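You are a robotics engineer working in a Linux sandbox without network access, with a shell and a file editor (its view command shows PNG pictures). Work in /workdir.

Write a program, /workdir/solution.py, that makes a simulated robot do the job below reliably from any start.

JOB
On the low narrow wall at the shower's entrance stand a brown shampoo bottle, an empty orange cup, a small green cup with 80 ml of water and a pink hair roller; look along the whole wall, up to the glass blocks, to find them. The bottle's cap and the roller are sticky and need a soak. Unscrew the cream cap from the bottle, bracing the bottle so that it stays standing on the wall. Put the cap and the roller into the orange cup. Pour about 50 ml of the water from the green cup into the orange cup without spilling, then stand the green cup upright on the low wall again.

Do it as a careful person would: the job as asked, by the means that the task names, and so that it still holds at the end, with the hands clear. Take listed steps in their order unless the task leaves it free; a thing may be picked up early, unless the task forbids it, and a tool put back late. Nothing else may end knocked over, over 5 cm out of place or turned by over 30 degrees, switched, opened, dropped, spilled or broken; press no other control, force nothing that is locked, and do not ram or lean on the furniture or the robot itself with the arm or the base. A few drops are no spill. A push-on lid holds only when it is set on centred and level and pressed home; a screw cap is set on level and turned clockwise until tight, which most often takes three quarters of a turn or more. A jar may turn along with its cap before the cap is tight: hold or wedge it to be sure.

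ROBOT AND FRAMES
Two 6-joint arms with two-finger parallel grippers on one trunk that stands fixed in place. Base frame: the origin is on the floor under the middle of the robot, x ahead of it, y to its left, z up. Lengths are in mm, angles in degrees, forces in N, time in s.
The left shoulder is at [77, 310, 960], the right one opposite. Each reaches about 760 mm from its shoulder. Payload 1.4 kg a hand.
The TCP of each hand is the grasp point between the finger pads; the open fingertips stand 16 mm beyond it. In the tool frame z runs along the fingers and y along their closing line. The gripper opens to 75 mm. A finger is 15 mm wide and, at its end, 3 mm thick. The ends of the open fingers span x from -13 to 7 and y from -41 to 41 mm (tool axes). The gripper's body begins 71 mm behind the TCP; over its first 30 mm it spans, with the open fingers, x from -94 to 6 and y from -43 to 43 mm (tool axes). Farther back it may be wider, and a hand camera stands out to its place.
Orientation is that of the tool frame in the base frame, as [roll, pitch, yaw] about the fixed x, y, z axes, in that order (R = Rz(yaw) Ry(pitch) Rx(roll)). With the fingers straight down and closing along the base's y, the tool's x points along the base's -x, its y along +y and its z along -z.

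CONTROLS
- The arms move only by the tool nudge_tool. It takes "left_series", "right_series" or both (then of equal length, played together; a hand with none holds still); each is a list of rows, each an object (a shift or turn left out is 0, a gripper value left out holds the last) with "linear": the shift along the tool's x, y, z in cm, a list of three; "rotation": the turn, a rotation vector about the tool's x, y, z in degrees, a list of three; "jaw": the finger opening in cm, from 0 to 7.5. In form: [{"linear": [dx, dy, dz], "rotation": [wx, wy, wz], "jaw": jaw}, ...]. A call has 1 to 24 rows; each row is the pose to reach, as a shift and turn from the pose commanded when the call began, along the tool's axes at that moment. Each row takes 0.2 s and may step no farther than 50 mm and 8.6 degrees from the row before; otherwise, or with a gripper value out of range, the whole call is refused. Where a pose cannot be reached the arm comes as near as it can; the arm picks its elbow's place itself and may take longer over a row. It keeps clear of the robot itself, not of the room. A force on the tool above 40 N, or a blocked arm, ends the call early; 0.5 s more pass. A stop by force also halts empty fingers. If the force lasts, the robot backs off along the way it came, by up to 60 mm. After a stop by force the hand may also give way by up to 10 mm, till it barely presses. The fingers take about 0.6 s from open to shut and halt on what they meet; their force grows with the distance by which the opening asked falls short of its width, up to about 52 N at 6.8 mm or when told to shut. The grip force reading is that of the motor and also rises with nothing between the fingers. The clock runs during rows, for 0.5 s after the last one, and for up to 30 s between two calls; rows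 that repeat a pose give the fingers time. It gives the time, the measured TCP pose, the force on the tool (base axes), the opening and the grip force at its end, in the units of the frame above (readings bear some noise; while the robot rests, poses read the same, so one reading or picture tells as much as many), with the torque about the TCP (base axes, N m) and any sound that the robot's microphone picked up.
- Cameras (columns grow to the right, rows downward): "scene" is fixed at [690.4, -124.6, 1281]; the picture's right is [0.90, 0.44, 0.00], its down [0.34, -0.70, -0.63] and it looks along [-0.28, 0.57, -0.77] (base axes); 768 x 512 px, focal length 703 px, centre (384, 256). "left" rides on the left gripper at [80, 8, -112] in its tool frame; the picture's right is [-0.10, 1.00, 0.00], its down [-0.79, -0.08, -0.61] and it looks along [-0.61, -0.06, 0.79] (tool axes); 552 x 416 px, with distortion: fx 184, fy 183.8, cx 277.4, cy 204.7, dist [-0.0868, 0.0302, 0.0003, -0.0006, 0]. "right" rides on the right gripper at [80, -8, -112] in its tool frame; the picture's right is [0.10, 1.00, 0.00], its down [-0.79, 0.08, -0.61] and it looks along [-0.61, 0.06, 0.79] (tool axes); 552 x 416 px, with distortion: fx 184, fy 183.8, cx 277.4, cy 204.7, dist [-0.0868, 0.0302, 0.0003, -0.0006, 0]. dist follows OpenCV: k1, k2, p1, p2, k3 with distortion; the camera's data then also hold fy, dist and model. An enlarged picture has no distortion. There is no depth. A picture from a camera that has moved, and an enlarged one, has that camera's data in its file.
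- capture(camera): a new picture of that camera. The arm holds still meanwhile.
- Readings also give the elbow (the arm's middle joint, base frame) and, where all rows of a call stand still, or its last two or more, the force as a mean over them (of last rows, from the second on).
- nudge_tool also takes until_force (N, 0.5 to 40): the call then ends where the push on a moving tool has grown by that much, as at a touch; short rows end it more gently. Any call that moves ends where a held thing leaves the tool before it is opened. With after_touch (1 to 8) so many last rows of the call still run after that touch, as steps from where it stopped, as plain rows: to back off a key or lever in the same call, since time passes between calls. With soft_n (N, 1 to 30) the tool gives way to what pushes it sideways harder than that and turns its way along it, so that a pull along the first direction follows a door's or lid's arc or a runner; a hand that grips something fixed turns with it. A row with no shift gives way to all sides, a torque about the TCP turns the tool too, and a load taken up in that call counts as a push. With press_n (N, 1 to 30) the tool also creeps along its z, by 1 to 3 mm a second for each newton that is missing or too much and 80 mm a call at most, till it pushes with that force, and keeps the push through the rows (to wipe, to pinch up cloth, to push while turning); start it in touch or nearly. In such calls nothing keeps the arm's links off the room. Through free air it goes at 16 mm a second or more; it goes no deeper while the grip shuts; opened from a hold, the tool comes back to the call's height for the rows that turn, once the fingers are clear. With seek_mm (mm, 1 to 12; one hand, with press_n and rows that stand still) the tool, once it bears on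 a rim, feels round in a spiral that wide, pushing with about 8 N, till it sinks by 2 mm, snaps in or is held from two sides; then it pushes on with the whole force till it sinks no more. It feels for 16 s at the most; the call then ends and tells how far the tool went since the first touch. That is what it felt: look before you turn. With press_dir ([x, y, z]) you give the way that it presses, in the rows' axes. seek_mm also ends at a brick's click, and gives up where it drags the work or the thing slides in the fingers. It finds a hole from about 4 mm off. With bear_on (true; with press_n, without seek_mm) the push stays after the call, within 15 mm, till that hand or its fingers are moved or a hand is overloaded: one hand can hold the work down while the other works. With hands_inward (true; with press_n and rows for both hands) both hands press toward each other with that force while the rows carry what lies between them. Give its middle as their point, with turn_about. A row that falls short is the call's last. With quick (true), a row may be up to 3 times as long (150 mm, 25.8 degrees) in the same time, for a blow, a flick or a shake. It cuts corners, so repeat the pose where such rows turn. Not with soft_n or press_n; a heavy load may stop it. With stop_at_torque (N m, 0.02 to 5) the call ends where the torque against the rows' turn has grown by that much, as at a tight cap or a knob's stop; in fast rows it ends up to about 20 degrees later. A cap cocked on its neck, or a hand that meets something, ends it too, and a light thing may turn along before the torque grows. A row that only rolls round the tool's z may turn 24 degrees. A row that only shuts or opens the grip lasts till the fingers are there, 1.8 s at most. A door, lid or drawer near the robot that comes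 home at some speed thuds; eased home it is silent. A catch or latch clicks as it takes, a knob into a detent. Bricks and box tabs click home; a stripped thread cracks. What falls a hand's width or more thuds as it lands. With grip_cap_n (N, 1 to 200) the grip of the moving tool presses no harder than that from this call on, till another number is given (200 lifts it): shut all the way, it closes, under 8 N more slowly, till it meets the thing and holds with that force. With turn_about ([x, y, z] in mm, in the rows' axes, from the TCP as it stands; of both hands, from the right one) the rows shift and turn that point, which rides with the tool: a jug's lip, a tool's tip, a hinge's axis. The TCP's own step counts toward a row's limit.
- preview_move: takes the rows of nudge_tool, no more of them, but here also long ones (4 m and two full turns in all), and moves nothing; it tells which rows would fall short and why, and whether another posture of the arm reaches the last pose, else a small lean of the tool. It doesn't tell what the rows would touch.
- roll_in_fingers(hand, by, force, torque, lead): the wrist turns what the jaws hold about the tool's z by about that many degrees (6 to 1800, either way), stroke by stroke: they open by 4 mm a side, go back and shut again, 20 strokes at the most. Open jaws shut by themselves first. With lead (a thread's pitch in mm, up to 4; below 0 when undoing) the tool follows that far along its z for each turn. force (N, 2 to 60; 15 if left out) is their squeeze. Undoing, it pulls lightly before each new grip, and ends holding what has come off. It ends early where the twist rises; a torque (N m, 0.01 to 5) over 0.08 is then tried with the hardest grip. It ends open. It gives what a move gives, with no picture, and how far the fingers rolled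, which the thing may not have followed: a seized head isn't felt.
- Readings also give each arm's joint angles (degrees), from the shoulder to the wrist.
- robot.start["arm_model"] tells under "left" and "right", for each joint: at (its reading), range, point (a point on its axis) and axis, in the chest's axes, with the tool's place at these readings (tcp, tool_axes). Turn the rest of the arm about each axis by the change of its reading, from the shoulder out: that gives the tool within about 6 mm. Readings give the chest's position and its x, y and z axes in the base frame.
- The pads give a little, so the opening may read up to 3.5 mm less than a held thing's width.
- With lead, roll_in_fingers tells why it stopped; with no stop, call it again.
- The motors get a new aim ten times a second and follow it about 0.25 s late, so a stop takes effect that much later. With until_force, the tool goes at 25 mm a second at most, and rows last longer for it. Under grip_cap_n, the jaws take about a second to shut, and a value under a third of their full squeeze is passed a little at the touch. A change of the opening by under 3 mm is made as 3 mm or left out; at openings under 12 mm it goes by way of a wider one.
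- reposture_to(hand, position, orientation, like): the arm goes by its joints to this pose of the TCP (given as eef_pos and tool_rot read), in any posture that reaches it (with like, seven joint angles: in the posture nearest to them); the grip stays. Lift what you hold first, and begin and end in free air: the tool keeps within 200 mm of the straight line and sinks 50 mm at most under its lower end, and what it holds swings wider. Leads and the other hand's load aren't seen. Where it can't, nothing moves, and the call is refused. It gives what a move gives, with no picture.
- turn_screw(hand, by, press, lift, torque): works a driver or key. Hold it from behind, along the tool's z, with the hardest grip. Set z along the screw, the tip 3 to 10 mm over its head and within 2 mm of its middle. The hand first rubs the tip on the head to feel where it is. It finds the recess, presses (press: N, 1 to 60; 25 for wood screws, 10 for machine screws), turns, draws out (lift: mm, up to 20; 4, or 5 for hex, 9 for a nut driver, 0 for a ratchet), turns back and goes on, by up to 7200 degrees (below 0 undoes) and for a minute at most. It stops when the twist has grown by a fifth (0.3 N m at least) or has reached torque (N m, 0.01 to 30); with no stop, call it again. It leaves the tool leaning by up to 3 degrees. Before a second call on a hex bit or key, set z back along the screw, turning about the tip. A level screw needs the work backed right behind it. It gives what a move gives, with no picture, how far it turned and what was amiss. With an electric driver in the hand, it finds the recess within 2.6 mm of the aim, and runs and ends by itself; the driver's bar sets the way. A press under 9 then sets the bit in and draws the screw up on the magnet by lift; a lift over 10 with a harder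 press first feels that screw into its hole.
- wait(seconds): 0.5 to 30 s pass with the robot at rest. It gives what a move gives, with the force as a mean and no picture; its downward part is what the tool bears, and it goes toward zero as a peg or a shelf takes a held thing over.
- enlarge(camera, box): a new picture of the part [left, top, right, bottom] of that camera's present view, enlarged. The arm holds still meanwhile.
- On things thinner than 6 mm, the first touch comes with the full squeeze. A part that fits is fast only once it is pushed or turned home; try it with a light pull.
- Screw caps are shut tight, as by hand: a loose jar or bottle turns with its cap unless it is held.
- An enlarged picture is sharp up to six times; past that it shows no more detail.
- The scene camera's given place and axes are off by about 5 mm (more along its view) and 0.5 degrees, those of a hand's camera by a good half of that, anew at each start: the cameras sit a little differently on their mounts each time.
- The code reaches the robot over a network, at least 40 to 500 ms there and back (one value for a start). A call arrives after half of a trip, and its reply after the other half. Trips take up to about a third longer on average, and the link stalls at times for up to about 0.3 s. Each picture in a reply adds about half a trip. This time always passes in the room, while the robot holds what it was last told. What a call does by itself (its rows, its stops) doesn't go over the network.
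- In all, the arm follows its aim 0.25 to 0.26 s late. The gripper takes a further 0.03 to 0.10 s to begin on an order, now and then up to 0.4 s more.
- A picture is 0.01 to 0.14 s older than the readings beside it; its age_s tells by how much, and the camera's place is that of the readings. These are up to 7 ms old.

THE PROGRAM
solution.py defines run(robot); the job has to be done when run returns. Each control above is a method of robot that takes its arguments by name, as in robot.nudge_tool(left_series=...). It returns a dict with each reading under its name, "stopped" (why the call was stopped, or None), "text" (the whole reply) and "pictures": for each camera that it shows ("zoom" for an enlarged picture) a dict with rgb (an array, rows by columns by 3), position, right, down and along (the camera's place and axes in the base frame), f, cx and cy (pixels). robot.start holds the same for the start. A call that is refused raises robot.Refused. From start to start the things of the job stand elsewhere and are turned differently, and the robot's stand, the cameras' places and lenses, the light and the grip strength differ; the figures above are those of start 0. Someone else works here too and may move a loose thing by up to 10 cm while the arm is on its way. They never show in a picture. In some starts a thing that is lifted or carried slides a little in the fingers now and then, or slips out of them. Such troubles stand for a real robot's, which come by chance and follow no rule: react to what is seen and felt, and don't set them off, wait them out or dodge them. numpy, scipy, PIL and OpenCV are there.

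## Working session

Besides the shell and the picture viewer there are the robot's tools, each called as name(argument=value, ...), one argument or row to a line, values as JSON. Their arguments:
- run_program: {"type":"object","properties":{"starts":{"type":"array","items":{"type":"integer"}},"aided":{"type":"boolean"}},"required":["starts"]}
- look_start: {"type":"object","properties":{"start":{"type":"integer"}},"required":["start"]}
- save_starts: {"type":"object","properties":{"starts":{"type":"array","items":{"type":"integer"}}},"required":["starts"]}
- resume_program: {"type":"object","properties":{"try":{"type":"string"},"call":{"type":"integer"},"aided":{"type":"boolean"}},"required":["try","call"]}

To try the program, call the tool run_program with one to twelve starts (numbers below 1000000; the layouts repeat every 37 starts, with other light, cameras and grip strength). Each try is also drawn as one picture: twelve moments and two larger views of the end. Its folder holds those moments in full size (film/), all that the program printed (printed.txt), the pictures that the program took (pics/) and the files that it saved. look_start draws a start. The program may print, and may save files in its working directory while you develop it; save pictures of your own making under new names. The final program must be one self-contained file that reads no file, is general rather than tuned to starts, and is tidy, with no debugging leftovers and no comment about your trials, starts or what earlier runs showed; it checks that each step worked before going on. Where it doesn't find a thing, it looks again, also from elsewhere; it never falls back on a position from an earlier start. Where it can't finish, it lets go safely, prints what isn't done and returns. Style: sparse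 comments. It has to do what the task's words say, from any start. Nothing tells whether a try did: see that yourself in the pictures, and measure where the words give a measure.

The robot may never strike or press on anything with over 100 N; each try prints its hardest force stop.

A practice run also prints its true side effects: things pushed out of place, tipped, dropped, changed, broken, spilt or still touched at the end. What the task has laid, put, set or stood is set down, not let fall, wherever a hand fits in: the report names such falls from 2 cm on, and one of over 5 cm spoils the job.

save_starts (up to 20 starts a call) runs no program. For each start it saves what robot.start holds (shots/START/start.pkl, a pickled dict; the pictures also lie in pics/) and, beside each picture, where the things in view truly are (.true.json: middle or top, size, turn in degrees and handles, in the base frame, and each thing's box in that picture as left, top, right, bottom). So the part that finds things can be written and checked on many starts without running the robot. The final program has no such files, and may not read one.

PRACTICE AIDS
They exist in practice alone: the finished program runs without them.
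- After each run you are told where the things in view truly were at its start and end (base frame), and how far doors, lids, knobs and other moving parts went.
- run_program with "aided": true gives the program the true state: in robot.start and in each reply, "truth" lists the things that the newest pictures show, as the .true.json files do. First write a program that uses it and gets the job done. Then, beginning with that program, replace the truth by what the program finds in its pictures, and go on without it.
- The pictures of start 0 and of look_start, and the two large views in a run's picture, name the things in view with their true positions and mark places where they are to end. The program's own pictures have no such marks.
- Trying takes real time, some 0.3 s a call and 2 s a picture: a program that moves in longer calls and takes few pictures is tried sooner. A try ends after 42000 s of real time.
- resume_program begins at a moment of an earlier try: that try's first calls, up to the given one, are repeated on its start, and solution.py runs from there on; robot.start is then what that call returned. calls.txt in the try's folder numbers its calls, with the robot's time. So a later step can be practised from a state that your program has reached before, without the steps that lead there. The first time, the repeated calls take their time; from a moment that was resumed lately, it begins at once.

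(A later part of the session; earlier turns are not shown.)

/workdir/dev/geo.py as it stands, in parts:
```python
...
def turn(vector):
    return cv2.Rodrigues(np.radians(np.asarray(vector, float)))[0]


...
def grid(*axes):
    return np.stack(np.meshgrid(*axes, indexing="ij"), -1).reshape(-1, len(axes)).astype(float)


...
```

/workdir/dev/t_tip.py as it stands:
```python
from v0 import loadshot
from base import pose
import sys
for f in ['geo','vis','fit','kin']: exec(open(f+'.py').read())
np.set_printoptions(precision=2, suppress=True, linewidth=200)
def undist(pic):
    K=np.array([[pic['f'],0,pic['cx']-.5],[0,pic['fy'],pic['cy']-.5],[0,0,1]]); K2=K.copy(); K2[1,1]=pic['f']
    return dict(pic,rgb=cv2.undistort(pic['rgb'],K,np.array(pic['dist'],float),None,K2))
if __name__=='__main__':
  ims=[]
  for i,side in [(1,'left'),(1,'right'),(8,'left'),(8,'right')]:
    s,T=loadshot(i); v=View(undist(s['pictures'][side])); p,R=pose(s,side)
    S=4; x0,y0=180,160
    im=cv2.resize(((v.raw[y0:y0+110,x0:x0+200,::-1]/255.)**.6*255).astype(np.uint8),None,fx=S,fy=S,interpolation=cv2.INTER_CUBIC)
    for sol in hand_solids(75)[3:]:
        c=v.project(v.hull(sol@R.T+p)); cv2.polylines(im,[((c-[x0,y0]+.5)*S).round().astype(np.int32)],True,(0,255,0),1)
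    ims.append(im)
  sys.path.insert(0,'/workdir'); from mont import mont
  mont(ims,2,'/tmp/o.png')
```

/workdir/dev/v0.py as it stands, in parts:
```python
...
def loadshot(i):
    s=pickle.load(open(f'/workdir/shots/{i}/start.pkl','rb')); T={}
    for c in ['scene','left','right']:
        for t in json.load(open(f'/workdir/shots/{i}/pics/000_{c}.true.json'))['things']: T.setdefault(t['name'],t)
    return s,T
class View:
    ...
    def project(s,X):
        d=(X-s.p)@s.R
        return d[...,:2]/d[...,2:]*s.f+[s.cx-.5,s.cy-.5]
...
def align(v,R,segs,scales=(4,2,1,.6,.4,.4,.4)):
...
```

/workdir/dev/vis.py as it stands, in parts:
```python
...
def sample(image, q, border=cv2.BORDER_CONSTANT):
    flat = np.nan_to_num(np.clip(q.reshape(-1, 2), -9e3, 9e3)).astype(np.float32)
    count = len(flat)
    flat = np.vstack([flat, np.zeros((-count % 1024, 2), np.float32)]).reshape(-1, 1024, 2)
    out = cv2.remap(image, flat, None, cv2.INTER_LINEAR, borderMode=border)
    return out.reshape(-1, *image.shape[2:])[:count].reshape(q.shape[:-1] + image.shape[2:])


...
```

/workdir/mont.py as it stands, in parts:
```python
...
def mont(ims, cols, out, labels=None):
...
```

```bash
cd /workdir && cat dev/e4.py dev/t_hand.py dev/t_find.py dev/v0.py dev/base.py
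```

```text
import pickle
NM={'green':'dosing cup','roller':'heated roller','orange':'rinsing cup','bottle':'shampoo bottle'}
def run(robot):
    r=robot.start; T={t['name']:t for t in r['truth']}; D=[]
    L=T['shower ledge']; RW=turn([0,0,L['yaw']+90]); O=np.array(L['top'])
    things=[Thing(k,T[n]['centre'][:2]+[440],turn([0,0,T[n]['yaw']])) for k,n in NM.items()]
    C={s:Chain(r['arm_model'][s],np.array(r['chest position'])) for s in ['left','right']}
    pose=lambda o,s:(np.array(o[s+'_eef_pos']),Rotation.from_euler('xyz',o[s+'_tool_rot'],degrees=True).as_matrix())
    cmd={s:pose(r,s) for s in C}; Q={s:C[s].inverse(*cmd[s])[0] for s in C}
    HP=hand_points(75)[::3]
    def cloud(s,q):
        p,R,_,_=C[s].forward(q); B,rad=C[s].links(q)
        return np.concatenate([HP@np.swapaxes(R,-1,-2)+p[...,None,:],B],-2),np.r_[np.zeros(len(HP)),rad]
    def clear(s,q):
        X,rad=cloud(s,q); Y=(X-O)@RW
        d=np.minimum.reduce([box_distance(Y,(-255,-40,-500),(245,40,0)),box_distance(Y,(245,-42,-500),(2000,42,2000)),box_distance(Y,(-1000,-1000,-500),(-360,-310,415)),box_distance(X,(-75,-422,797),(160,422,857))+25])
        for t in things:
            w,h=SIZES[t.name][2:]; h+=36*(t.name=='bottle')
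            d=np.minimum(d,box_distance(np.stack([np.linalg.norm((X-t.p)[...,:2],axis=-1),X[...,2]-440],-1),(-1,0),(w,h)))
        o='left' if s=='right' else 'right'; Z,rz=cloud(o,Q[o])
        d=np.minimum(d,cKDTree(Z).query(X,distance_upper_bound=200)[0]-40)
        return (d-rad).min(-1)
    def go(s,q):
        for tr in range(60):
            via=[] if tr==0 else [(Q[s]+q)/2+rng.normal(size=6)*[15,15,15,15,10,10]]
            W=[Q[s]]+via+[q]; P=[]
            for a,b in zip(W,W[1:]):
                pp,RR,_,_=C[s].forward(a+np.linspace(0,1,21)[:,None]*(b-a))
                n=int(max(np.linalg.norm(np.diff(pp,axis=0),axis=1).max()*20/35,np.linalg.norm(turn_of(RR[1:]@RR[:-1].transpose(0,2,1)),axis=1).max()*20/6.5))+2
                P+=list(a+np.linspace(0,1,n+1)[1:,None]*(b-a))
            P=np.array(P); c=clear(s,P)
            if c.min()>=min(28,c[0]-3) and C[s].inverse(*C[s].forward(P)[:2])[1].min()>1: break
        else: return None
        for k in range(0,len(P),24):
            p0,R0=cmd[s]; pp,RR,_,_=C[s].forward(P[k:k+24])
            o=robot.nudge_tool(**{s+'_series':[{'linear':(R0.T@(p-p0)/10).tolist(),'rotation':turn_of(R0.T@R).tolist()} for p,R in zip(pp,RR)]})
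            cmd[s]=(pp[-1],RR[-1])
            if o['stopped']: print('STOP',o['stopped'])
        Q[s]=q; return o,W[-2]
    rng=np.random.default_rng(int(abs(r['left_eef_pos'][2]*10)))
    cam=View(r['pictures']['scene'])
    for s in C:
        for _ in range(300):
            p=np.array([300,-330 if s=='right' else 400,850])+rng.normal(size=3)*[50,60,20]; q,room=C[s].inverse(p,aim(0,90))
            if room>5 and clear(s,q)>40 and go(s,q): break
    home=dict(Q)
    D.append(('start',r)); D.append(('scenefull',robot.capture(camera='scene')['pictures']['scene']))
    for t in things:
        c=cam.project(t.p+UP*(95 if t.name=='bottle' else 45)); w=cam.f/np.linalg.norm(t.p-cam.p)*(160 if t.name=='bottle' else 105)
        D.append(('scene',t.name,robot.enlarge(camera='scene',box=[int(max(0,c[0]-w)),int(max(0,c[1]-w*2/3)),int(min(768,c[0]+w)),int(min(512,c[1]+w*2/3))])['pictures']['zoom']))
    for s in C:
        n=0
        for _ in range(4000):
            t=things[rng.integers(4)]; h=bearing(t.p-C[s].base)
            pitch=rng.uniform(10,105); R=aim(h+rng.normal()*20,pitch,rng.uniform(-1,1)*(100 if pitch>50 else 25))
            p=t.p+UP*(SIZES[t.name][3]+10)-R[:,2]*rng.uniform(50,140)+rng.normal(size=3)*15
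            q,room=C[s].inverse(p,R)
            if room<5 or clear(s,q)<35: continue
            g=go(s,q)
            if g is None: continue
            o,prev=g
            D.append(('hand',s,q,prev,{k:v for k,v in o.items() if k!='truth'},robot.enlarge(camera=s,box=[0,0,552,416])['pictures']['zoom']))
            n+=1
            if n==16: break
        go(s,home[s])
    pickle.dump(D,open('D.pkl','wb'))
from base import *
import glob,sys
for f in ['geo','vis','fit','kin']: exec(open(f+'.py').read())
from t_dbg import draw
NM={'green':'dosing cup','roller':'heated roller','orange':'rinsing cup','bottle':'shampoo bottle'}
OUT=[]; ims=[]
for f in sorted(glob.glob('../runs/006_*/D.pkl')):
    D=pickle.load(open(f,'rb')); st=D[0][1]; T=truth(st); RW=turn([0,0,T['shower ledge']['yaw']])
    C={s:Chain(st['arm_model'][s],np.array(st['chest position'])) for s in ['left','right']}
    for d in D[6:]:
        _,s,qc,prev,o,pic=d; t0=time.time()
        things=[Thing(k,T[n]['centre'][:2]+[440],turn([0,0,T[n]['yaw']])) for k,n in NM.items()]
        v=View(pic); p,R=pose(o,s); mp,mR=R.T@(v.p-p),R.T@v.R
        for S in hand_solids(75): v.paint(v.free,S@R.T+p,0,5)
        info=v.align(RW,(4,2,1,.6,.4))
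        R1=v.R.copy()
        g=grid(*[np.arange(-36,37,6)]*3)
        sc=sum(resemblance(v,t.name,t.p-g) for t in things)-(g**2).sum(1)/2e4
        v.p=v.p+g[sc.argmax()]
        cam=np.zeros((6,6)); cam[:3,:3]=np.eye(3)/400; cam[3:,3:]=np.linalg.inv(np.linalg.inv(info+np.eye(3)*.1)+np.eye(3)*.01)
        m=fit(v,things,[[.7,.7,0,0,0,0]]*4,camera=cam,reaches=(12,8,5,3,2,2))
        Rt=v.R@mR.T; pt=v.p-Rt@mp
        q=C[s].inverse(p,R)[0]; qt=C[s].inverse(pt,Rt)[0]
        good=sum(b for a,b in m if a>.6)
        OUT.append(dict(f=f,s=s,q=q,qc=qc,prev=prev,p=p,R=R,pt=pt,Rt=Rt,good=good,C=C[s],n=sum(a>.6 and b>12 for a,b in m),F=np.array(o[s+'_contact_force'])))
        if 'start8' in f: print(s[0],q.round(),'dp',pt-p,'dR',turn_of(Rt@R.T),'dq',qt-q,'lag',qc-q,f'{np.linalg.norm(turn_of(v.R@R1.T)):.2f}',' '.join(f'{a:.1f}/{b}' for a,b in m))
print([o['good'] for o in OUT].__repr__().replace('np.int64','').replace('(','').replace(')',''))
pickle.dump([{k:(v.__dict__ if k=='C' else v) for k,v in o.items()} for o in OUT],open('flex.pkl','wb'))
from v0 import loadshot
import time,sys
for f in ['geo','vis','fit']: exec(open(f+'.py').read())
np.set_printoptions(precision=1, suppress=True, linewidth=200)
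NM={'green':'dosing cup','roller':'heated roller','orange':'rinsing cup','bottle':'shampoo bottle'}
for i in range(40):
    s,T=loadshot(i); t=time.time(); v=View(s['pictures']['scene'])
    v.align(turn([0,0,T['shower ledge']['yaw']]),(1,.6,.4,.3))
    spots=grid(np.arange(200,780,6),np.arange(-400,650,6),[440]); F=[]; out=''; E=[]
    for k,n in NM.items():
        th=find(v,Thing(k,[0,0,0]),spots,F)
        if th is None: out+=f' {k} MISSING'; continue
        F.append(th); E.append(th.p[:2]-T[n]['centre'][:2])
        if k=='bottle': out+=f" yaw {wrap(bearing(th.R[:,0])-T[n]['yaw'],180):.0f}"
    m=fit(v,F,[standing(t_,10) for t_ in F],reaches=(2,))
    E=np.array(E); print(i,np.median(E,0),f'spread {np.abs(E-np.median(E,0)).max():.1f}',[f'{a:.2f}/{b}' for a,b in m],out,f'{time.time()-t:.1f}s')
from base import *
import json
def loadshot(i):
    s=pickle.load(open(f'/workdir/shots/{i}/start.pkl','rb')); T={}
    for c in ['scene','left','right']:
        for t in json.load(open(f'/workdir/shots/{i}/pics/000_{c}.true.json'))['things']: T.setdefault(t['name'],t)
    return s,T
class View:
    def __init__(s,pic):
        s.rgb=pic['rgb']; s.f,s.cx,s.cy=pic['f'],pic['cx'],pic['cy']
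        s.p=np.array(pic['position'],float)
        u,_,vt=np.linalg.svd(np.column_stack([pic['right'],pic['down'],pic['along']])); s.R=u@vt
        if 'dist' in pic:
            K=np.array([[s.f,0,s.cx],[0,pic['fy'],s.cy],[0,0,1]]); K2=K.copy(); K2[1,1]=s.f
            s.rgb=cv2.undistort(s.rgb,K,np.array(pic['dist'],float),None,K2)
    def project(s,X):
        d=(X-s.p)@s.R
        return d[...,:2]/d[...,2:]*s.f+[s.cx-.5,s.cy-.5]
    def segments(s):
        g=cv2.cvtColor(s.rgb,cv2.COLOR_RGB2GRAY)
        L=cv2.createLineSegmentDetector().detect(g)[0][:,0].astype(float)
        ln=np.hypot(*(L[:,:2]-L[:,2:]).T); L=L[ln>15]; ln=ln[ln>15]
        ray=lambda q:np.c_[(q+.5-[s.cx,s.cy])/s.f,np.ones(len(q))]
        return L,ray(L[:,:2]),ray(L[:,2:]),ln
def align(v,R,segs,scales=(4,2,1,.6,.4,.4,.4)):
    L,a,b,ln=segs
    n=np.cross(a,b); n/=np.linalg.norm(n,axis=1)[:,None]; m=(a+b); m/=np.linalg.norm(m,axis=1)[:,None]
    for sc in scales:
      for _ in range(2):
        D=R.T  # columns: room axes in camera
        sn=np.sqrt(np.maximum(1-(m@D)**2,.02))
        e=np.degrees((n@D)/sn); k=np.abs(e).argmin(1); i=np.arange(len(k)); r=e[i,k]
        J=np.cross(n@R.T,np.eye(3)[k])/sn[i,k][:,None]
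        sig=np.hypot(.1,12/ln)
        w=1/sig**2/(1+(r/np.hypot(sc,sig))**2)**2
        H=J.T@(J*w[:,None]); d=-np.linalg.solve(H+np.eye(3)*.05,J.T@(w*r))
        R=rv(np.radians(d))@R
    return R,np.sqrt(np.diag(np.linalg.inv(H))),k,r
if __name__=='__main__':
    ims=[]
    for i in range(40):
        s,T=loadshot(i); v=View(s['pictures']['scene'])
        Y=rv([0,0,np.radians(T['shower ledge']['yaw']+90)])
        R,sd,k,r=align(v,Y.T@v.R,v.segments(),(1,.6,.4,.3,.3))
        print(i,np.round(np.degrees(rlog(R@(Y.T@v.R).T)),2).tolist(),np.round(sd,2).tolist(),(np.abs(r)<.5).sum(),len(r))
        v.R=Y@R
        if i in(8,12,21,27,17):
            u,w=np.meshgrid(np.arange(-280,280,.4),np.arange(60,-60,-.4))
            X=np.stack([u,w,0*u],-1)@Y.T+T['shower ledge']['top']; q=v.project(X).astype(np.float32)
            o=cv2.remap(v.rgb[:,:,::-1],q[...,0],q[...,1],cv2.INTER_CUBIC)
            for a in range(0,1400,25):
                for b in range(0,300,25): cv2.circle(o,(a,b),1,(0,0,255) if (a%125==75 and b%125==25) else (0,255,0),-1)
            ims.append(o)
    cv2.imwrite('/tmp/o.png',np.vstack(ims[:4]))
import numpy as np, cv2, pickle, time
from scipy.spatial.transform import Rotation as Rot
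from scipy.optimize import least_squares
np.set_printoptions(precision=1, suppress=True, linewidth=200)

def rv(v): return Rot.from_rotvec(np.asarray(v,float)).as_matrix()
def rlog(R): return Rot.from_matrix(R).as_rotvec()
def unit(v):
    v=np.asarray(v,float); return v/np.linalg.norm(v)
def rpy2R(r): return Rot.from_euler('xyz',r,degrees=True).as_matrix()
def R2rpy(R): return Rot.from_matrix(R).as_euler('xyz',degrees=True)
def frame(z,x):
    z=unit(z); x=np.asarray(x,float); x=unit(x-z*(x@z)); return np.column_stack([x,np.cross(z,x),z])

class Kin:
    def __init__(s,start,side):
        m=start['arm_model'][side]; k=[0,1,3,4,5,6]
        o=np.array(start['chest position'],float)
        s.q0=np.radians(np.array(m['at'])[k]); s.lim=np.radians(np.array(m['range'])[k])
        s.pt=np.array(m['point'])[k]+o; s.ax=np.array([unit(a) for a in np.array(m['axis'])[k]])
        s.p0=np.array(m['tcp'])+o; s.R0=np.array(m['tool_axes']).T
        u,_,vt=np.linalg.svd(s.R0); s.R0=u@vt
        s.K=np.array([[[0,-a[2],a[1]],[a[2],0,-a[0]],[-a[1],a[0],0]] for a in s.ax]); s.K2=s.K@s.K
    def fk(s,q,full=False):
        R=np.eye(3); t=np.zeros(3); P=[];A=[]
        d=q-s.q0
        Rs=np.eye(3)+np.sin(d)[:,None,None]*s.K+(1-np.cos(d))[:,None,None]*s.K2
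        for i in range(6):
            P.append(R@s.pt[i]+t); A.append(R@s.ax[i])
            R=R@Rs[i]; t=P[-1]-R@s.pt[i]
        p=R@s.p0+t; Rt=R@s.R0
        return (p,Rt,np.array(P),np.array(A)) if full else (p,Rt)
    def ik(s,p,R,q,it=60):
        q=q.copy()
        for _ in range(it):
            pp,RR,P,A=s.fk(q,True)
            e=np.r_[p-pp,200*rlog(R@RR.T)]
            if np.abs(e).max()<0.05: break
            J=np.vstack([np.cross(A,pp-P).T,200*A.T])
            dq=np.linalg.solve(J.T@J+100*np.eye(6),J.T@e)
            dq*=min(1,0.4/np.abs(dq).max())
            q=np.clip(q+dq,s.lim[:,0],s.lim[:,1])
        return q,np.linalg.norm(e)

def pose(r,side): return np.array(r[side+'_eef_pos'],float), rpy2R(r[side+'_tool_rot'])
def joints(r,side): return np.radians(np.array(r[side+'_joint angles'])[[0,1,3,4,5,6]])
def row(p0,R0,p,R,jaw=None):
    d={'linear':(R0.T@(p-p0)/10).tolist(),'rotation':np.degrees(rlog(R0.T@R)).tolist()}
    if jaw is not None: d['jaw']=jaw/10
    return d
def save(name,obj): pickle.dump(obj,open(name+'.pkl','wb'))
def truth(r): return {t['name']:t for t in r.get('truth',[])}
def proj(c,P):
    d=np.asarray(P,float)-c['position']; w=d@c['along']; x=d@c['right']/w; y=d@c['down']/w
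    if 'dist' in c:
        k1,k2,p1,p2,k3=c['dist']; r2=x*x+y*y; g=1+r2*(k1+r2*(k2+r2*k3))
        x,y=x*g+2*p1*x*y+p2*(r2+2*x*x),y*g+p1*(r2+2*y*y)+2*p2*x*y
    return np.stack([c['cx']+c['f']*x,c['cy']+c.get('fy',c['f'])*y],-1)
def down(heading,pitch=90):
    h,t=np.radians([heading,pitch]); f=np.array([np.cos(h),np.sin(h),0])
    return frame(f*np.cos(t)+[0,0,-np.sin(t)],-f*np.sin(t)+[0,0,-np.cos(t)])
```

```bash
cd /workdir && cat dev/t_flex2.py dev/t_tip2.py dev/t_dbg.py ana.py mont.py; python3 ana.py | head -50
```

```text
src=open('t_flex.py').read(); exec(src[:src.index("for name in")])
def cols(o):
    J,tau,R=parts(o); Z=np.zeros((3,3))
    return {'off':J,'mt':np.vstack([R,Z]),'mr':np.vstack([np.radians(np.cross(R.T,R@[-80,0,112])).T,R]),
     'tau':(J*(tau-[0,11,3,.5,0,0]))[:,1:5],'sgn':(J*np.tanh(tau/.05))[:,2:],'dir':J*np.sign(o['qc']-o['prev']),'lag':J*np.clip(o['qc']-o['q'],-1,1),
     'bt':np.vstack([np.eye(3),Z]),'br':np.vstack([np.radians(np.cross(np.eye(3),o['p']-o['C']['base'])).T,np.eye(3)]),
     'harm':J*np.radians(o['q']-[0,70,100,0,0,0])}
W=np.array([1,1,1,8,8,8])/.8
DATA=[(k,[cols(o) for o in L],np.array([np.r_[o['pt']-o['p'],turn_of(o['Rt']@o['R'].T)]*W for o in L])) for k,L in G.items()]
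S0={'off':2,'mt':1.8,'mr':.2,'tau':.4,'sgn':.2,'dir':.2,'lag':.3,'bt':2,'br':1,'harm':.4}
for use in [['off','mt','mr','bt','br'],['off','mt','mr','bt','br','tau'],['off','mt','mr','bt','br','tau','dir'],['off','mt','mr','bt','br','tau','lag'],['off','mt','mr','bt','br','tau','sgn'],list(S0)]:
    n={u:DATA[0][1][0][u].shape[1] for u in use}
    sig=np.concatenate([[S0[u]]*n[u] for u in use]).astype(float); mu=0*sig
    AA=[np.array([np.hstack([c[u] for u in use])*W[:,None] for c in C]) for k,C,b in DATA]
    def sol(A,b):
        H=np.einsum('nij,nik->jk',A,A)+np.diag(1/sig**2); return np.linalg.solve(H,np.einsum('nij,ni->j',A,b)+mu/sig**2),np.diag(np.linalg.inv(H))
    for it in range(30):
        P,V=map(np.array,zip(*[sol(A,d[2]) for A,d in zip(AA,DATA)]))
        mu=P.mean(0)*np.concatenate([[u in('tau','sgn','dir','lag')]*n[u] for u in use]); sig=np.sqrt(((P-mu)**2+V).mean(0))
    RES=[];SEQ=[]
    for A,d in zip(AA,DATA):
        b=d[2]
        for i in range(len(A)):
            m=np.arange(len(A))!=i; RES.append((b[i]-A[i]@sol(A[m],b[m])[0])/W)
        SEQ.append([np.linalg.norm((b[i]-A[i]@sol(A[:i],b[:i])[0])[:3]/W[:3]) for i in range(8)])
    print(use,np.sqrt((np.array(RES)**2).mean(0)),'seq',np.mean(SEQ,0).round(1))
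    if len(use) in(6,10):
        i=0
        for u in use: print('   ',u,mu[i:i+n[u]],sig[i:i+n[u]]); i+=n[u]
i=0; sl={}
for u in use: sl[u]=slice(i,i+n[u]); i+=n[u]
for d,p in zip(DATA,P): print(d[0],p[sl['bt']],p[sl['br']],p[sl['mt']],p[sl['mr']])
from t_tip import *
from scipy.optimize import least_squares
def mk(a):
    out=[]
    for side in (1,-1):
        for prof in ([(6.5,16,a[0],a[1]),(-6.5,16,a[0],a[1]),(6.5,-12,a[2],a[3]),(-31,-12,a[2],a[3])],[(6.5,-12,a[2],a[3]),(-31,-12,a[2],a[3]),(6.5,-40,a[4],a[5]),(-58,-40,a[4],a[5])]):
            out.append(('dark',np.array([(x,side*(37.5+y),z) for x,z,i,o in prof for y in (i,o)])))
    return out
a=np.array([0,2.5,0.5,7,1.5,18.]); VS=[]
for i in range(40):
    s,T=loadshot(i)
    for side in ('left','right'):
        v=View(undist(s['pictures'][side])); p,R=pose(s,side); v.p=R.T@(v.p-p); v.R=R.T@v.R
        v.paint(v.free,grid((-94,6.5),(-70,70),(-90,-37)),0,0); VS.append((v,Thing('f',[0,0,0],None,mk(a))))
for it in range(3):
    E=[];M=[];Q=[]
    for v,th in VS:
        th.parts=mk(a); m=fit(v,[th],[[4,4,4,0,0,0]],reaches=(8,6,4,3,2,2) if it==0 else (3,2,2))[0]; E.append(th.p); M.append(m[0])
        if m[0]>.55:
            for col,X,n in v.outline(th,[]):
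                o,ok=v.edges(col,X,n,2); Q.append((v,th,(X-th.p)[ok],n[ok],o[ok]))
    E=np.array(E); M=np.array(M); print(a,E[M>.55].mean(0),E[M>.55].std(0),np.percentile(M,[5,25,50,75]))
    X=np.vstack([q[2] for q in Q]); 
    dy=np.concatenate([o/(((v.project(X_+th.p+np.sign(X_[:,1:2])*[0,1,0])-v.project(X_+th.p))*n).sum(1)) for v,th,X_,n,o in Q]); outer=np.concatenate([(((v.project(X_+th.p+np.sign(X_[:,1:2])*[0,1,0])-v.project(X_+th.p))*n).sum(1))>0 for v,th,X_,n,o in Q])
    if it==2:
        for z in range(-38,18,4): print(z,[ (np.median(dy[m]).round(2),m.sum()) for m in [(abs(X[:,2]-z)<2)&(outer==k)&(abs(dy)<3) for k in (0,1)] if m.any()].__repr__().replace('np.float64','').replace('np.int64',''))
    for k in (0,1):
        m=(outer==k)&(abs(dy)<2)&(X[:,2]<14); B=np.stack([np.interp(X[m,2],[-40,-12,16],e) for e in np.eye(3)[::-1]],1); a[k::2]+=np.linalg.lstsq(B,dy[m],rcond=None)[0]
for i in (1,17,18,29,8): print(i,-E[2*i],-E[2*i+1],M[2*i:2*i+2])
from v0 import loadshot
import time,sys
for f in ['geo','vis','fit']: exec(open(f+'.py').read())
np.set_printoptions(precision=2, suppress=True, linewidth=200)
NM={'green':'dosing cup','roller':'heated roller','orange':'rinsing cup','bottle':'shampoo bottle'}
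def draw(v,th,others,S=4,half=55):
    c=v.project(th.p+th.R@[0,0,SIZES[th.name][3]*.6]); 
    M=np.array([[S,0,S*(half-c[0])],[0,S,S*(half-c[1])]])
    im=cv2.warpAffine(v.raw[:,:,::-1],M,(2*half*S,2*half*S),flags=cv2.INTER_CUBIC)
    tr=lambda q:tuple(int(a) for a in (M@[q[0],q[1],1]).round())
    for col,X,n in v.outline(th,others):
        o,ok=v.edges(col,X,n,3)
        for q,oo,kk,nn in zip(v.project(X),o,ok,n):
            cv2.circle(im,tr(q),1,(255,255,0),-1)
            if kk: cv2.circle(im,tr(q+oo*nn),2,(0,0,255),-1)
    return im
if __name__=='__main__':
  ims=[]
  for i,k in [(13,'roller'),(14,'roller'),(28,'roller'),(15,'roller'),(11,'bottle'),(26,'bottle'),(33,'bottle'),(20,'bottle')]:
    s,T=loadshot(i); v=View(s['pictures']['scene'])
    v.align(turn([0,0,T['shower ledge']['yaw']]),(1,.6,.4,.3))
    th=Thing(k,T[NM[k]]['centre'][:2]+[440],turn([0,0,T[NM[k]]['yaw']]))
    print(i,fit(v,[th],[[30,30,0,0,0,0]],reaches=(12,8,5,3,2,2)),resemblance(v,k,th.p[None]))
    if k=='roller': print(sample(v.hsv,v.project(th.p+np.array([[13,0,60],[17,0,30],[0,17,30],[0,-17,30],[0,35,0]]))).tolist())
    ims.append(draw(v,th,[],*((5,40) if k=='roller' else (2,100))))
  sys.path.insert(0,'/workdir'); from mont import mont
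  mont(ims,4,'/tmp/o.png')
  for k,pts in [('roller',[[13,0,60],[0,0,8]]),('orange',[[0,0,20],[0,0,88]]),('bottle',[[0,0,2],[0,0,150],[0,0,186],[0,0,165]]),('green',[[0,0,5]])]:
    H=[]
    for i in range(40):
        s,T=loadshot(i); v=View(s['pictures']['scene']); v.align(turn([0,0,T['shower ledge']['yaw']]),(1,.6,.4,.3))
        th=Thing(k,T[NM[k]]['centre'][:2]+[440],turn([0,0,T[NM[k]]['yaw']]))
        fit(v,[th],[[30,30,0,0,0,0]],reaches=(12,8,5,3,2,2))
        H.append(sample(v.hsv,v.project(th.p+np.array(pts))))
    H=np.array(H); H[...,0]=wrap(H[...,0]-50)+50
    for j,p in enumerate(pts): print(k,p,np.percentile(H[:,j],[3,50,97],axis=0).T.round(2).tolist())
import json, pickle, glob, numpy as np
for i in range(40):
    s=pickle.load(open(f'shots/{i}/start.pkl','rb'))
    T={}
    for c in ['scene','left','right']:
        for t in json.load(open(f'shots/{i}/pics/000_{c}.true.json'))['things']:
            T.setdefault(t['name'],t)
    L=T['shower ledge']; y=np.radians(L['yaw']+90); u=np.array([np.cos(y),np.sin(y)]); v=np.array([-u[1],u[0]])
    o=np.array(L['top'][:2])
    out=f"{i:2d} L{L['top']} y{L['yaw']:.0f} "
    for n,k in [('shampoo bottle','B'),('rinsing cup','O'),('dosing cup','G'),('heated roller','R')]:
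        if n in T:
            t=T[n]; d=np.array(t['centre'][:2])-o
            out+=f"{k}({d@u:4.0f},{d@v:3.0f}) {[int(x) for x in t['size']]} "
            if k=='B': out+=f"y{t['yaw']-L['yaw']:.0f} "
    print(out, [int(x) for x in T['shampoo bottle cap']['size']])
for i in range(40):
    s=pickle.load(open(f'shots/{i}/start.pkl','rb'))
    print(i,s['left_eef_pos'],s['right_eef_pos'],s['pictures']['scene']['position'],s['pictures']['scene']['along'],s['pictures']['scene']['f'],s['pictures']['left']['f'],s['chest position'])
import pickle, numpy as np, cv2, sys
def mont(ims, cols, out, labels=None):
    h=max(i.shape[0] for i in ims); w=max(i.shape[1] for i in ims)
    rows=(len(ims)+cols-1)//cols
    M=np.zeros((rows*h,cols*w,3),np.uint8)
    for k,im in enumerate(ims):
        im=np.ascontiguousarray(im).copy()
        if labels: cv2.putText(im,str(labels[k]),(5,22),0,0.7,(0,255,255),2)
        M[k//cols*h:k//cols*h+im.shape[0],k%cols*w:k%cols*w+im.shape[1]]=im
    cv2.imwrite(out,M)
if __name__=='__main__':
    for b in range(0,40,20):
        ims=[cv2.resize(pickle.load(open(f'shots/{i}/start.pkl','rb'))['pictures']['scene']['rgb'][:,:,::-1],(480,320),interpolation=cv2.INTER_AREA) for i in range(b,b+20)]
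        mont(ims,4,f'/tmp/m{b}.png',list(range(b,b+20)))
 0 L[516.0, 304.0, 440.0] y-45 B( 210, 15) [68, 41, 162] y1 O(-127, -0) [68, 66, 95] G( -15,-11) [60, 58, 60] R(-197, 20) [38, 36, 60]  [31, 31, 22]
 1 L[350.0, 180.0, 440.0] y0 B(  86, -1) [68, 41, 162] y-117 O(-104,  2) [68, 66, 95] G( -12, -0) [60, 58, 60] R(-194, -4) [38, 36, 60]  [31, 31, 22]
 2 L[350.0, 230.0, 440.0] y0 B( 195, -6) [68, 41, 162] y128 O( -83, -3) [68, 66, 95] G(  28, -9) [60, 58, 60] R(-181,  7) [38, 36, 60]  [31, 31, 22]
 3 L[350.0, 230.0, 440.0] y0 B( 191,  5) [68, 41, 162] y70 O(-142,  4) [68, 66, 95] G(  11, 16) [60, 58, 60] R(-221, -0) [38, 36, 60]  [31, 31, 22]
 4 L[350.0, 130.0, 440.0] y0 B( 121,-10) [68, 41, 162] y162 O( -40, -7) [68, 66, 95] G(  46,  0) [60, 58, 60] R(-136,-21) [38, 36, 60]  [31, 31, 22]
 5 L[350.0, 130.0, 440.0] y0 B( 176,  8) [68, 41, 162] y-111 O( -30,-10) [68, 66, 95] G(  85,-12) [60, 58, 60] R(-187, 15) [38, 36, 60]  [31, 31, 22]
 6 L[350.0, 180.0, 440.0] y0 B( 171,-10) [68, 41, 162] y-68 O( -11,-14) [68, 66, 95] G(  76,  0) [60, 58, 60] R(-161, 12) [38, 36, 60]  [31, 31, 22]
 7 L[350.0, 130.0, 440.0] y0 B( 161,  5) [68, 41, 162] y-159 O( -13, 15) [68, 66, 95] G(  71,-12) [60, 58, 60] R(-228, 21) [38, 36, 60]  [31, 31, 22]
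 8 L[350.0, 180.0, 440.0] y0 B( 157, -1) [68, 41, 162] y143 O( -23,  6) [68, 66, 95] G(  65,  0) [60, 58, 60] R(-118, -1) [38, 36, 60]  [31, 31, 22]
 9 L[350.0, 180.0, 440.0] y0 B( 207, 11) [68, 41, 162] y-109 O( -34, -0) [68, 66, 95] G(  52,  5) [60, 58, 60] R(-126,-16) [38, 36, 60]  [31, 31, 22]
10 L[350.0, 180.0, 440.0] y0 B( 162, -3) [68, 41, 162] y92 O( -61,  1) [68, 66, 95] G(  56, -2) [60, 58, 60] R(-228, -6) [38, 36, 60]  [31, 31, 22]
11 L[350.0, 180.0, 440.0] y0 B( 195,  7) [68, 41, 162] y110 O( -29,  2) [68, 66, 95] G(  58, 11) [60, 58, 60] R(-132,-20) [38, 36, 60]  [31, 31, 22]
12 L[350.0, 180.0, 440.0] y0 B( 154,  4) [68, 41, 162] y3 O( -47, -0) [68, 66, 95] G(  78,-12) [60, 58, 60] R(-125,-15) [38, 36, 60]  [31, 31, 22]
13 L[300.0, 180.0, 440.0] y0 B( 109, 11) [68, 41, 162] y-109 O(-127, -0) [68, 66, 95] G(  12, -4) [60, 58, 60] R(-217,  3) [38, 36, 60]  [31, 31, 22]
14 L[350.0, 230.0, 440.0] y0 B( 168,-19) [68, 41, 162] y-87 O(-130, -4) [68, 66, 95] G( -34,  5) [60, 58, 60] R(-204, -2) [38, 36, 60]  [31, 31, 22]
15 L[350.0, 180.0, 440.0] y0 B( 121,  3) [68, 41, 162] y111 O( -52,  5) [68, 66, 95] G(  40,  0) [60, 58, 60] R(-148, -4) [38, 36, 60]  [31, 31, 22]
16 L[410.0, -84.0, 440.0] y-45 B( 188, -1) [68, 41, 162] y-57 O( -68,  1) [68, 66, 95] G(  88,-13) [60, 58, 60] R(-146,-16) [38, 36, 60]  [31, 31, 22]
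17 L[516.0, 304.0, 440.0] y-45 B( 177, 19) [68, 41, 162] y-102 O( -61, -7) [68, 66, 95] G(  47,-15) [60, 58, 60] R(-190, -8) [38, 36, 60]  [31, 31, 22]
18 L[374.0, -120.0, 440.0] y-45 B( 158, 10) [68, 41, 162] y-82 O( -69,  6) [68, 66, 95] G(  42,-11) [60, 58, 60] R(-158, 15) [38, 36, 60]  [31, 31, 22]
19 L[350.0, 180.0, 440.0] y0 B( 166, 11) [68, 41, 162] y-169 O( -88,  7) [68, 66, 95] G(  41, 11) [60, 58, 60] R(-217,-14) [38, 36, 60]  [31, 31, 22]
20 L[374.0, -120.0, 440.0] y-45 B( 205,-23) [68, 41, 162] y98 O( -30,  2) [68, 66, 95] G(  95, -9) [60, 58, 60] R(-174, 11) [38, 36, 60]  [31, 31, 22]
21 L[350.0, 130.0, 440.0] y0 B( 152,  5) [68, 41, 162] y-122 O( -46, -0) [68, 66, 95] G(  50, -5) [60, 58, 60] R(-118,-15) [38, 36, 60]  [31, 31, 22]
22 L[350.0, 180.0, 440.0] y0 B( 180,  7) [68, 41, 162] y-119 O( -54, -0) [68, 66, 95] G(  86, 11) [60, 58, 60] R(-180,  2) [38, 36, 60]  [31, 31, 22]
23 L[350.0, 180.0, 440.0] y0 B(  76, 20) [68, 41, 162] y86 O(-131,  5) [68, 66, 95] G( -29,  9) [60, 58, 60] R(-222, 26) [38, 36, 60]  [31, 31, 22]
24 L[350.0, 180.0, 440.0] y0 B( 185,  6) [68, 41, 162] y108 O( -49, -0) [68, 66, 95] G(  71, -2) [60, 58, 60] R(-118,-11) [38, 36, 60]  [31, 31, 22]
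25 L[350.0, 230.0, 440.0] y0 B( 165,  7) [68, 41, 162] y92 O( -91,  1) [68, 66, 95] G(  23,-14) [60, 58, 60] R(-181, 21) [38, 36, 60]  [31, 31, 22]
26 L[374.0, -120.0, 440.0] y-45 B( 151,  8) [68, 41, 162] y72 O( -30,  8) [68, 66, 95] G(  70, -1) [60, 58, 60] R(-132,-16) [38, 36, 60]  [31, 31, 22]
27 L[350.0, 180.0, 440.0] y0 B( 131, 11) [68, 41, 162] y141 O( -79,  4) [68, 66, 95] G(  15,  7) [60, 58, 60] R(-223,-18) [38, 36, 60]  [31, 31, 22]
28 L[350.0, 180.0, 440.0] y0 B( 146, 16) [68, 41, 162] y-81 O(-159,  5) [68, 66, 95] G( -17, -9) [60, 58, 60] R(-236, -0) [38, 36, 60]  [31, 31, 22]
29 L[350.0, 80.0, 440.0] y0 B( 126,-13) [68, 41, 162] y-105 O(-114,  4) [68, 66, 95] G( -17, 17) [60, 58, 60] R(-194,-10) [38, 36, 60]  [31, 31, 22]
30 L[350.0, 230.0, 440.0] y0 B( 152, -2) [68, 41, 162] y28 O( -91, -0) [68, 66, 95] G(  51, -3) [60, 58, 60] R(-186, 20) [38, 36, 60]  [31, 31, 22]
31 L[350.0, 180.0, 440.0] y0 B( 176,-16) [68, 41, 162] y82 O( -38, -5) [68, 66, 95] G(  66, 15) [60, 58, 60] R(-211,-18) [38, 36, 60]  [31, 31, 22]
32 L[350.0, 180.0, 440.0] y0 B( 116, 12) [68, 41, 162] y11 O(-109, -0) [68, 66, 95] G( -21,  2) [60, 58, 60] R(-200, -5) [38, 36, 60]  [31, 31, 22]
33 L[410.0, -84.0, 440.0] y-45 B( 210, 18) [68, 41, 162] y-89 O(   4,  9) [68, 66, 95] G( 115,-16) [60, 58, 60] R(-111,-15) [38, 36, 60]  [31, 31, 22]
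34 L[350.0, 80.0, 440.0] y0 B( 209, -9) [68, 41, 162] y21 O( -83, -9) [68, 66, 95] G(  26, 11) [60, 58, 60] R(-156, -5) [38, 36, 60]  [31, 31, 22]
35 L[350.0, 80.0, 440.0] y0 B( 189, -8) [68, 41, 162] y168 O( -45, 10) [68, 66, 95] G(  80, -7) [60, 58, 60] R(-193, 21) [38, 36, 60]  [31, 31, 22]
36 L[350.0, 230.0, 440.0] y0 B( 181,  9) [68, 41, 162] y-137 O( -38,  3) [68, 66, 95] G(  98,  8) [60, 58, 60] R(-108, -6) [38, 36, 60]  [31, 31, 22]
37 L[516.0, 304.0, 440.0] y-45 B( 210, 15) [68, 41, 162] y1 O(-127, -0) [68, 66, 95] G( -15,-11) [60, 58, 60] R(-197, 20) [38, 36, 60]  [31, 31, 22]
38 L[350.0, 180.0, 440.0] y0 B(  86, -1) [68, 41, 162] y-117 O(-104,  2) [68, 66, 95] G( -12, -0) [60, 58, 60] R(-194, -4) [38, 36, 60]  [31, 31, 22]
39 L[350.0, 230.0, 440.0] y0 B( 195, -6) [68, 41, 162] y128 O( -83, -3) [68, 66, 95] G(  28, -9) [60, 58, 60] R(-181,  7) [38, 36, 60]  [31, 31, 22]
0 [303.2, 471.1, 830.6] [268.9, 40.1, 852.9] [ 690.4 -124.6 1281. ] [-0.2774  0.5692 -0.774 ] 703.4 184.0 [0.1, -0.0, 960.0]
1 [259.4, 329.6, 805.4] [273.1, 18.1, 843.9] [ 809.6   81.2 1192.9] [-0.676  0.137 -0.724] 703.4 184.0 [0.0, 0.0, 959.9]
2 [334.0, 395.3, 771.6] [272.6, 12.1, 856.4] [ 429.3 -214.9 1259.7] [-0.2231  0.4631 -0.8578] 703.4 184.0 [0.1, -0.1, 960.1]
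3 [387.8, 405.3, 790.7] [268.8, 48.6, 864.7] [1093.6  -37.5 1400.4] [-0.726   0.2006 -0.6578] 703.4 184.0 [-0.0, -0.0, 960.0]
4 [272.8, 284.7, 833.9] [330.9, -27.7, 823.0] [ 796.   -93.3 1169.9] [-0.6423  0.3041 -0.7035] 703.4 184.0 [0.2, 0.1, 960.1]
5 [269.5, 287.3, 855.1] [271.1, 13.5, 828.6] [ 787.9   12.8 1211.2] [-0.6439  0.1799 -0.7436] 703.4 184.0 [-0.1, 0.1, 960.1]
6 [186.2, 624.5, 798.7] [273.4, 9.7, 836.4] [ 918.8  524.  1130.7] [-0.7088 -0.3923 -0.5863] 682.1 184.0 [0.1, -0.1, 960.1]
7 [169.2, 526.4, 816.4] [269.5, 31.8, 871.6] [ 665.  -605.4 1389.4] [-0.3336  0.6493 -0.6835] 703.4 184.0 [0.1, 0.1, 960.0]
8 [234.7, 318.5, 855.7] [269.3, 45.6, 839.1] [ 864.1  177.6 1143.8] [-0.7657  0.0145 -0.6431] 703.4 184.0 [0.1, 0.0, 960.0]
9 [235.8, 316.8, 863.9] [330.8, 15.6, 793.8] [1145.7  241.5 1336.7] [-0.7791 -0.0314 -0.6261] 703.4 184.0 [0.0, 0.1, 959.9]Exception ignored on flushing sys.stdout:
BrokenPipeError: [Errno 32] Broken pipe
```

View /workdir/start0/pics/000_scene.png

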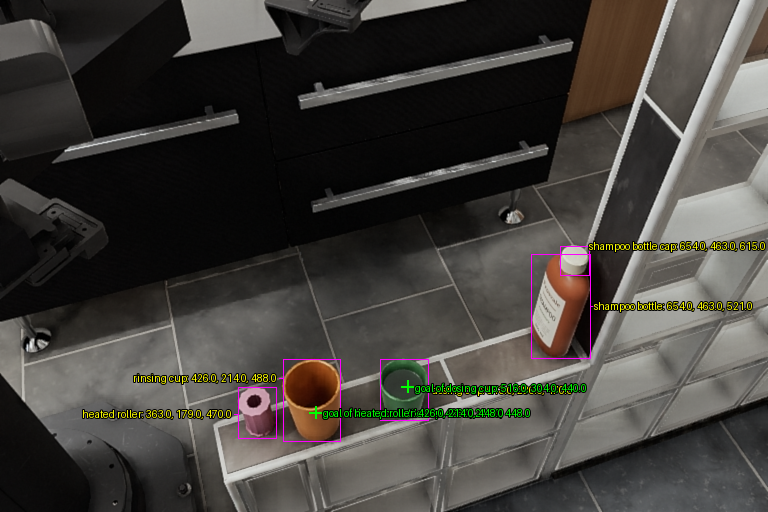

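View /workdir/runs/006_start1/film.png

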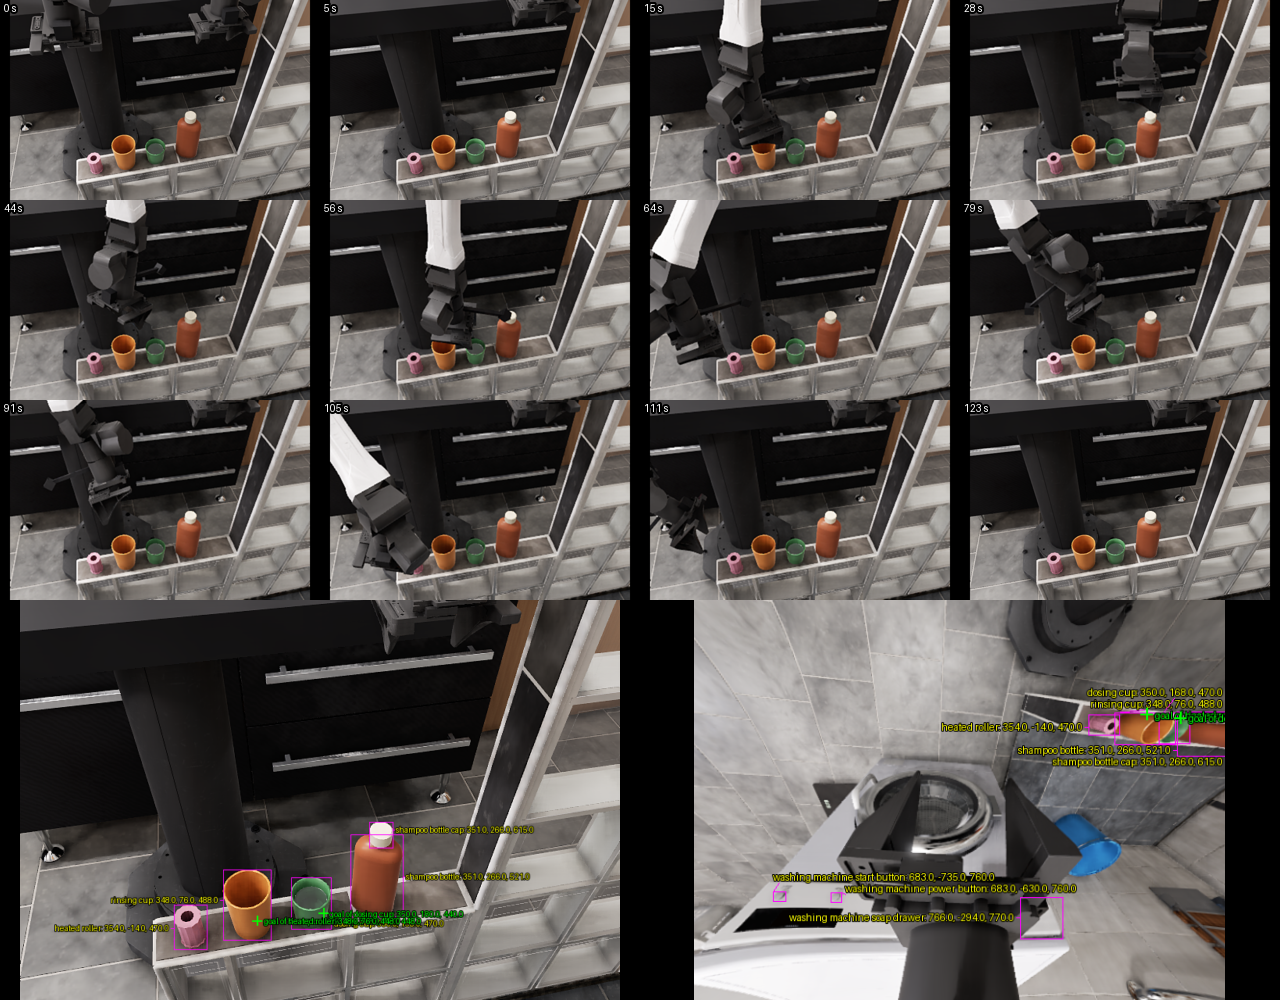

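```bash
cd /workdir/dev && cat > t_rect.py <<'E'
from v0 import loadshot
import sys
for f in ['geo','vis','fit']: exec(open(f+'.py').read())
sys.path.insert(0,'/workdir'); from mont import mont
ims=[]
for i in range(0,40,2):
    s,T=loadshot(i); v=View(s['pictures']['scene']); RW=turn([0,0,T['shower ledge']['yaw']+90])
    v.align(RW,(1,.6,.4,.3))
    X=grid(np.arange(-300,300,1.),np.arange(70,-70,-1.),[0]).reshape(600,140,3).transpose(1,0,2)@RW.T+T['shower ledge']['top']
    ims.append(sample(v.raw,v.project(X))[:,:,::-1])
mont(ims,2,'/tmp/o.png',list(range(0,40,2)))
E
python3 t_rect.py
```

```text
(no output)
```

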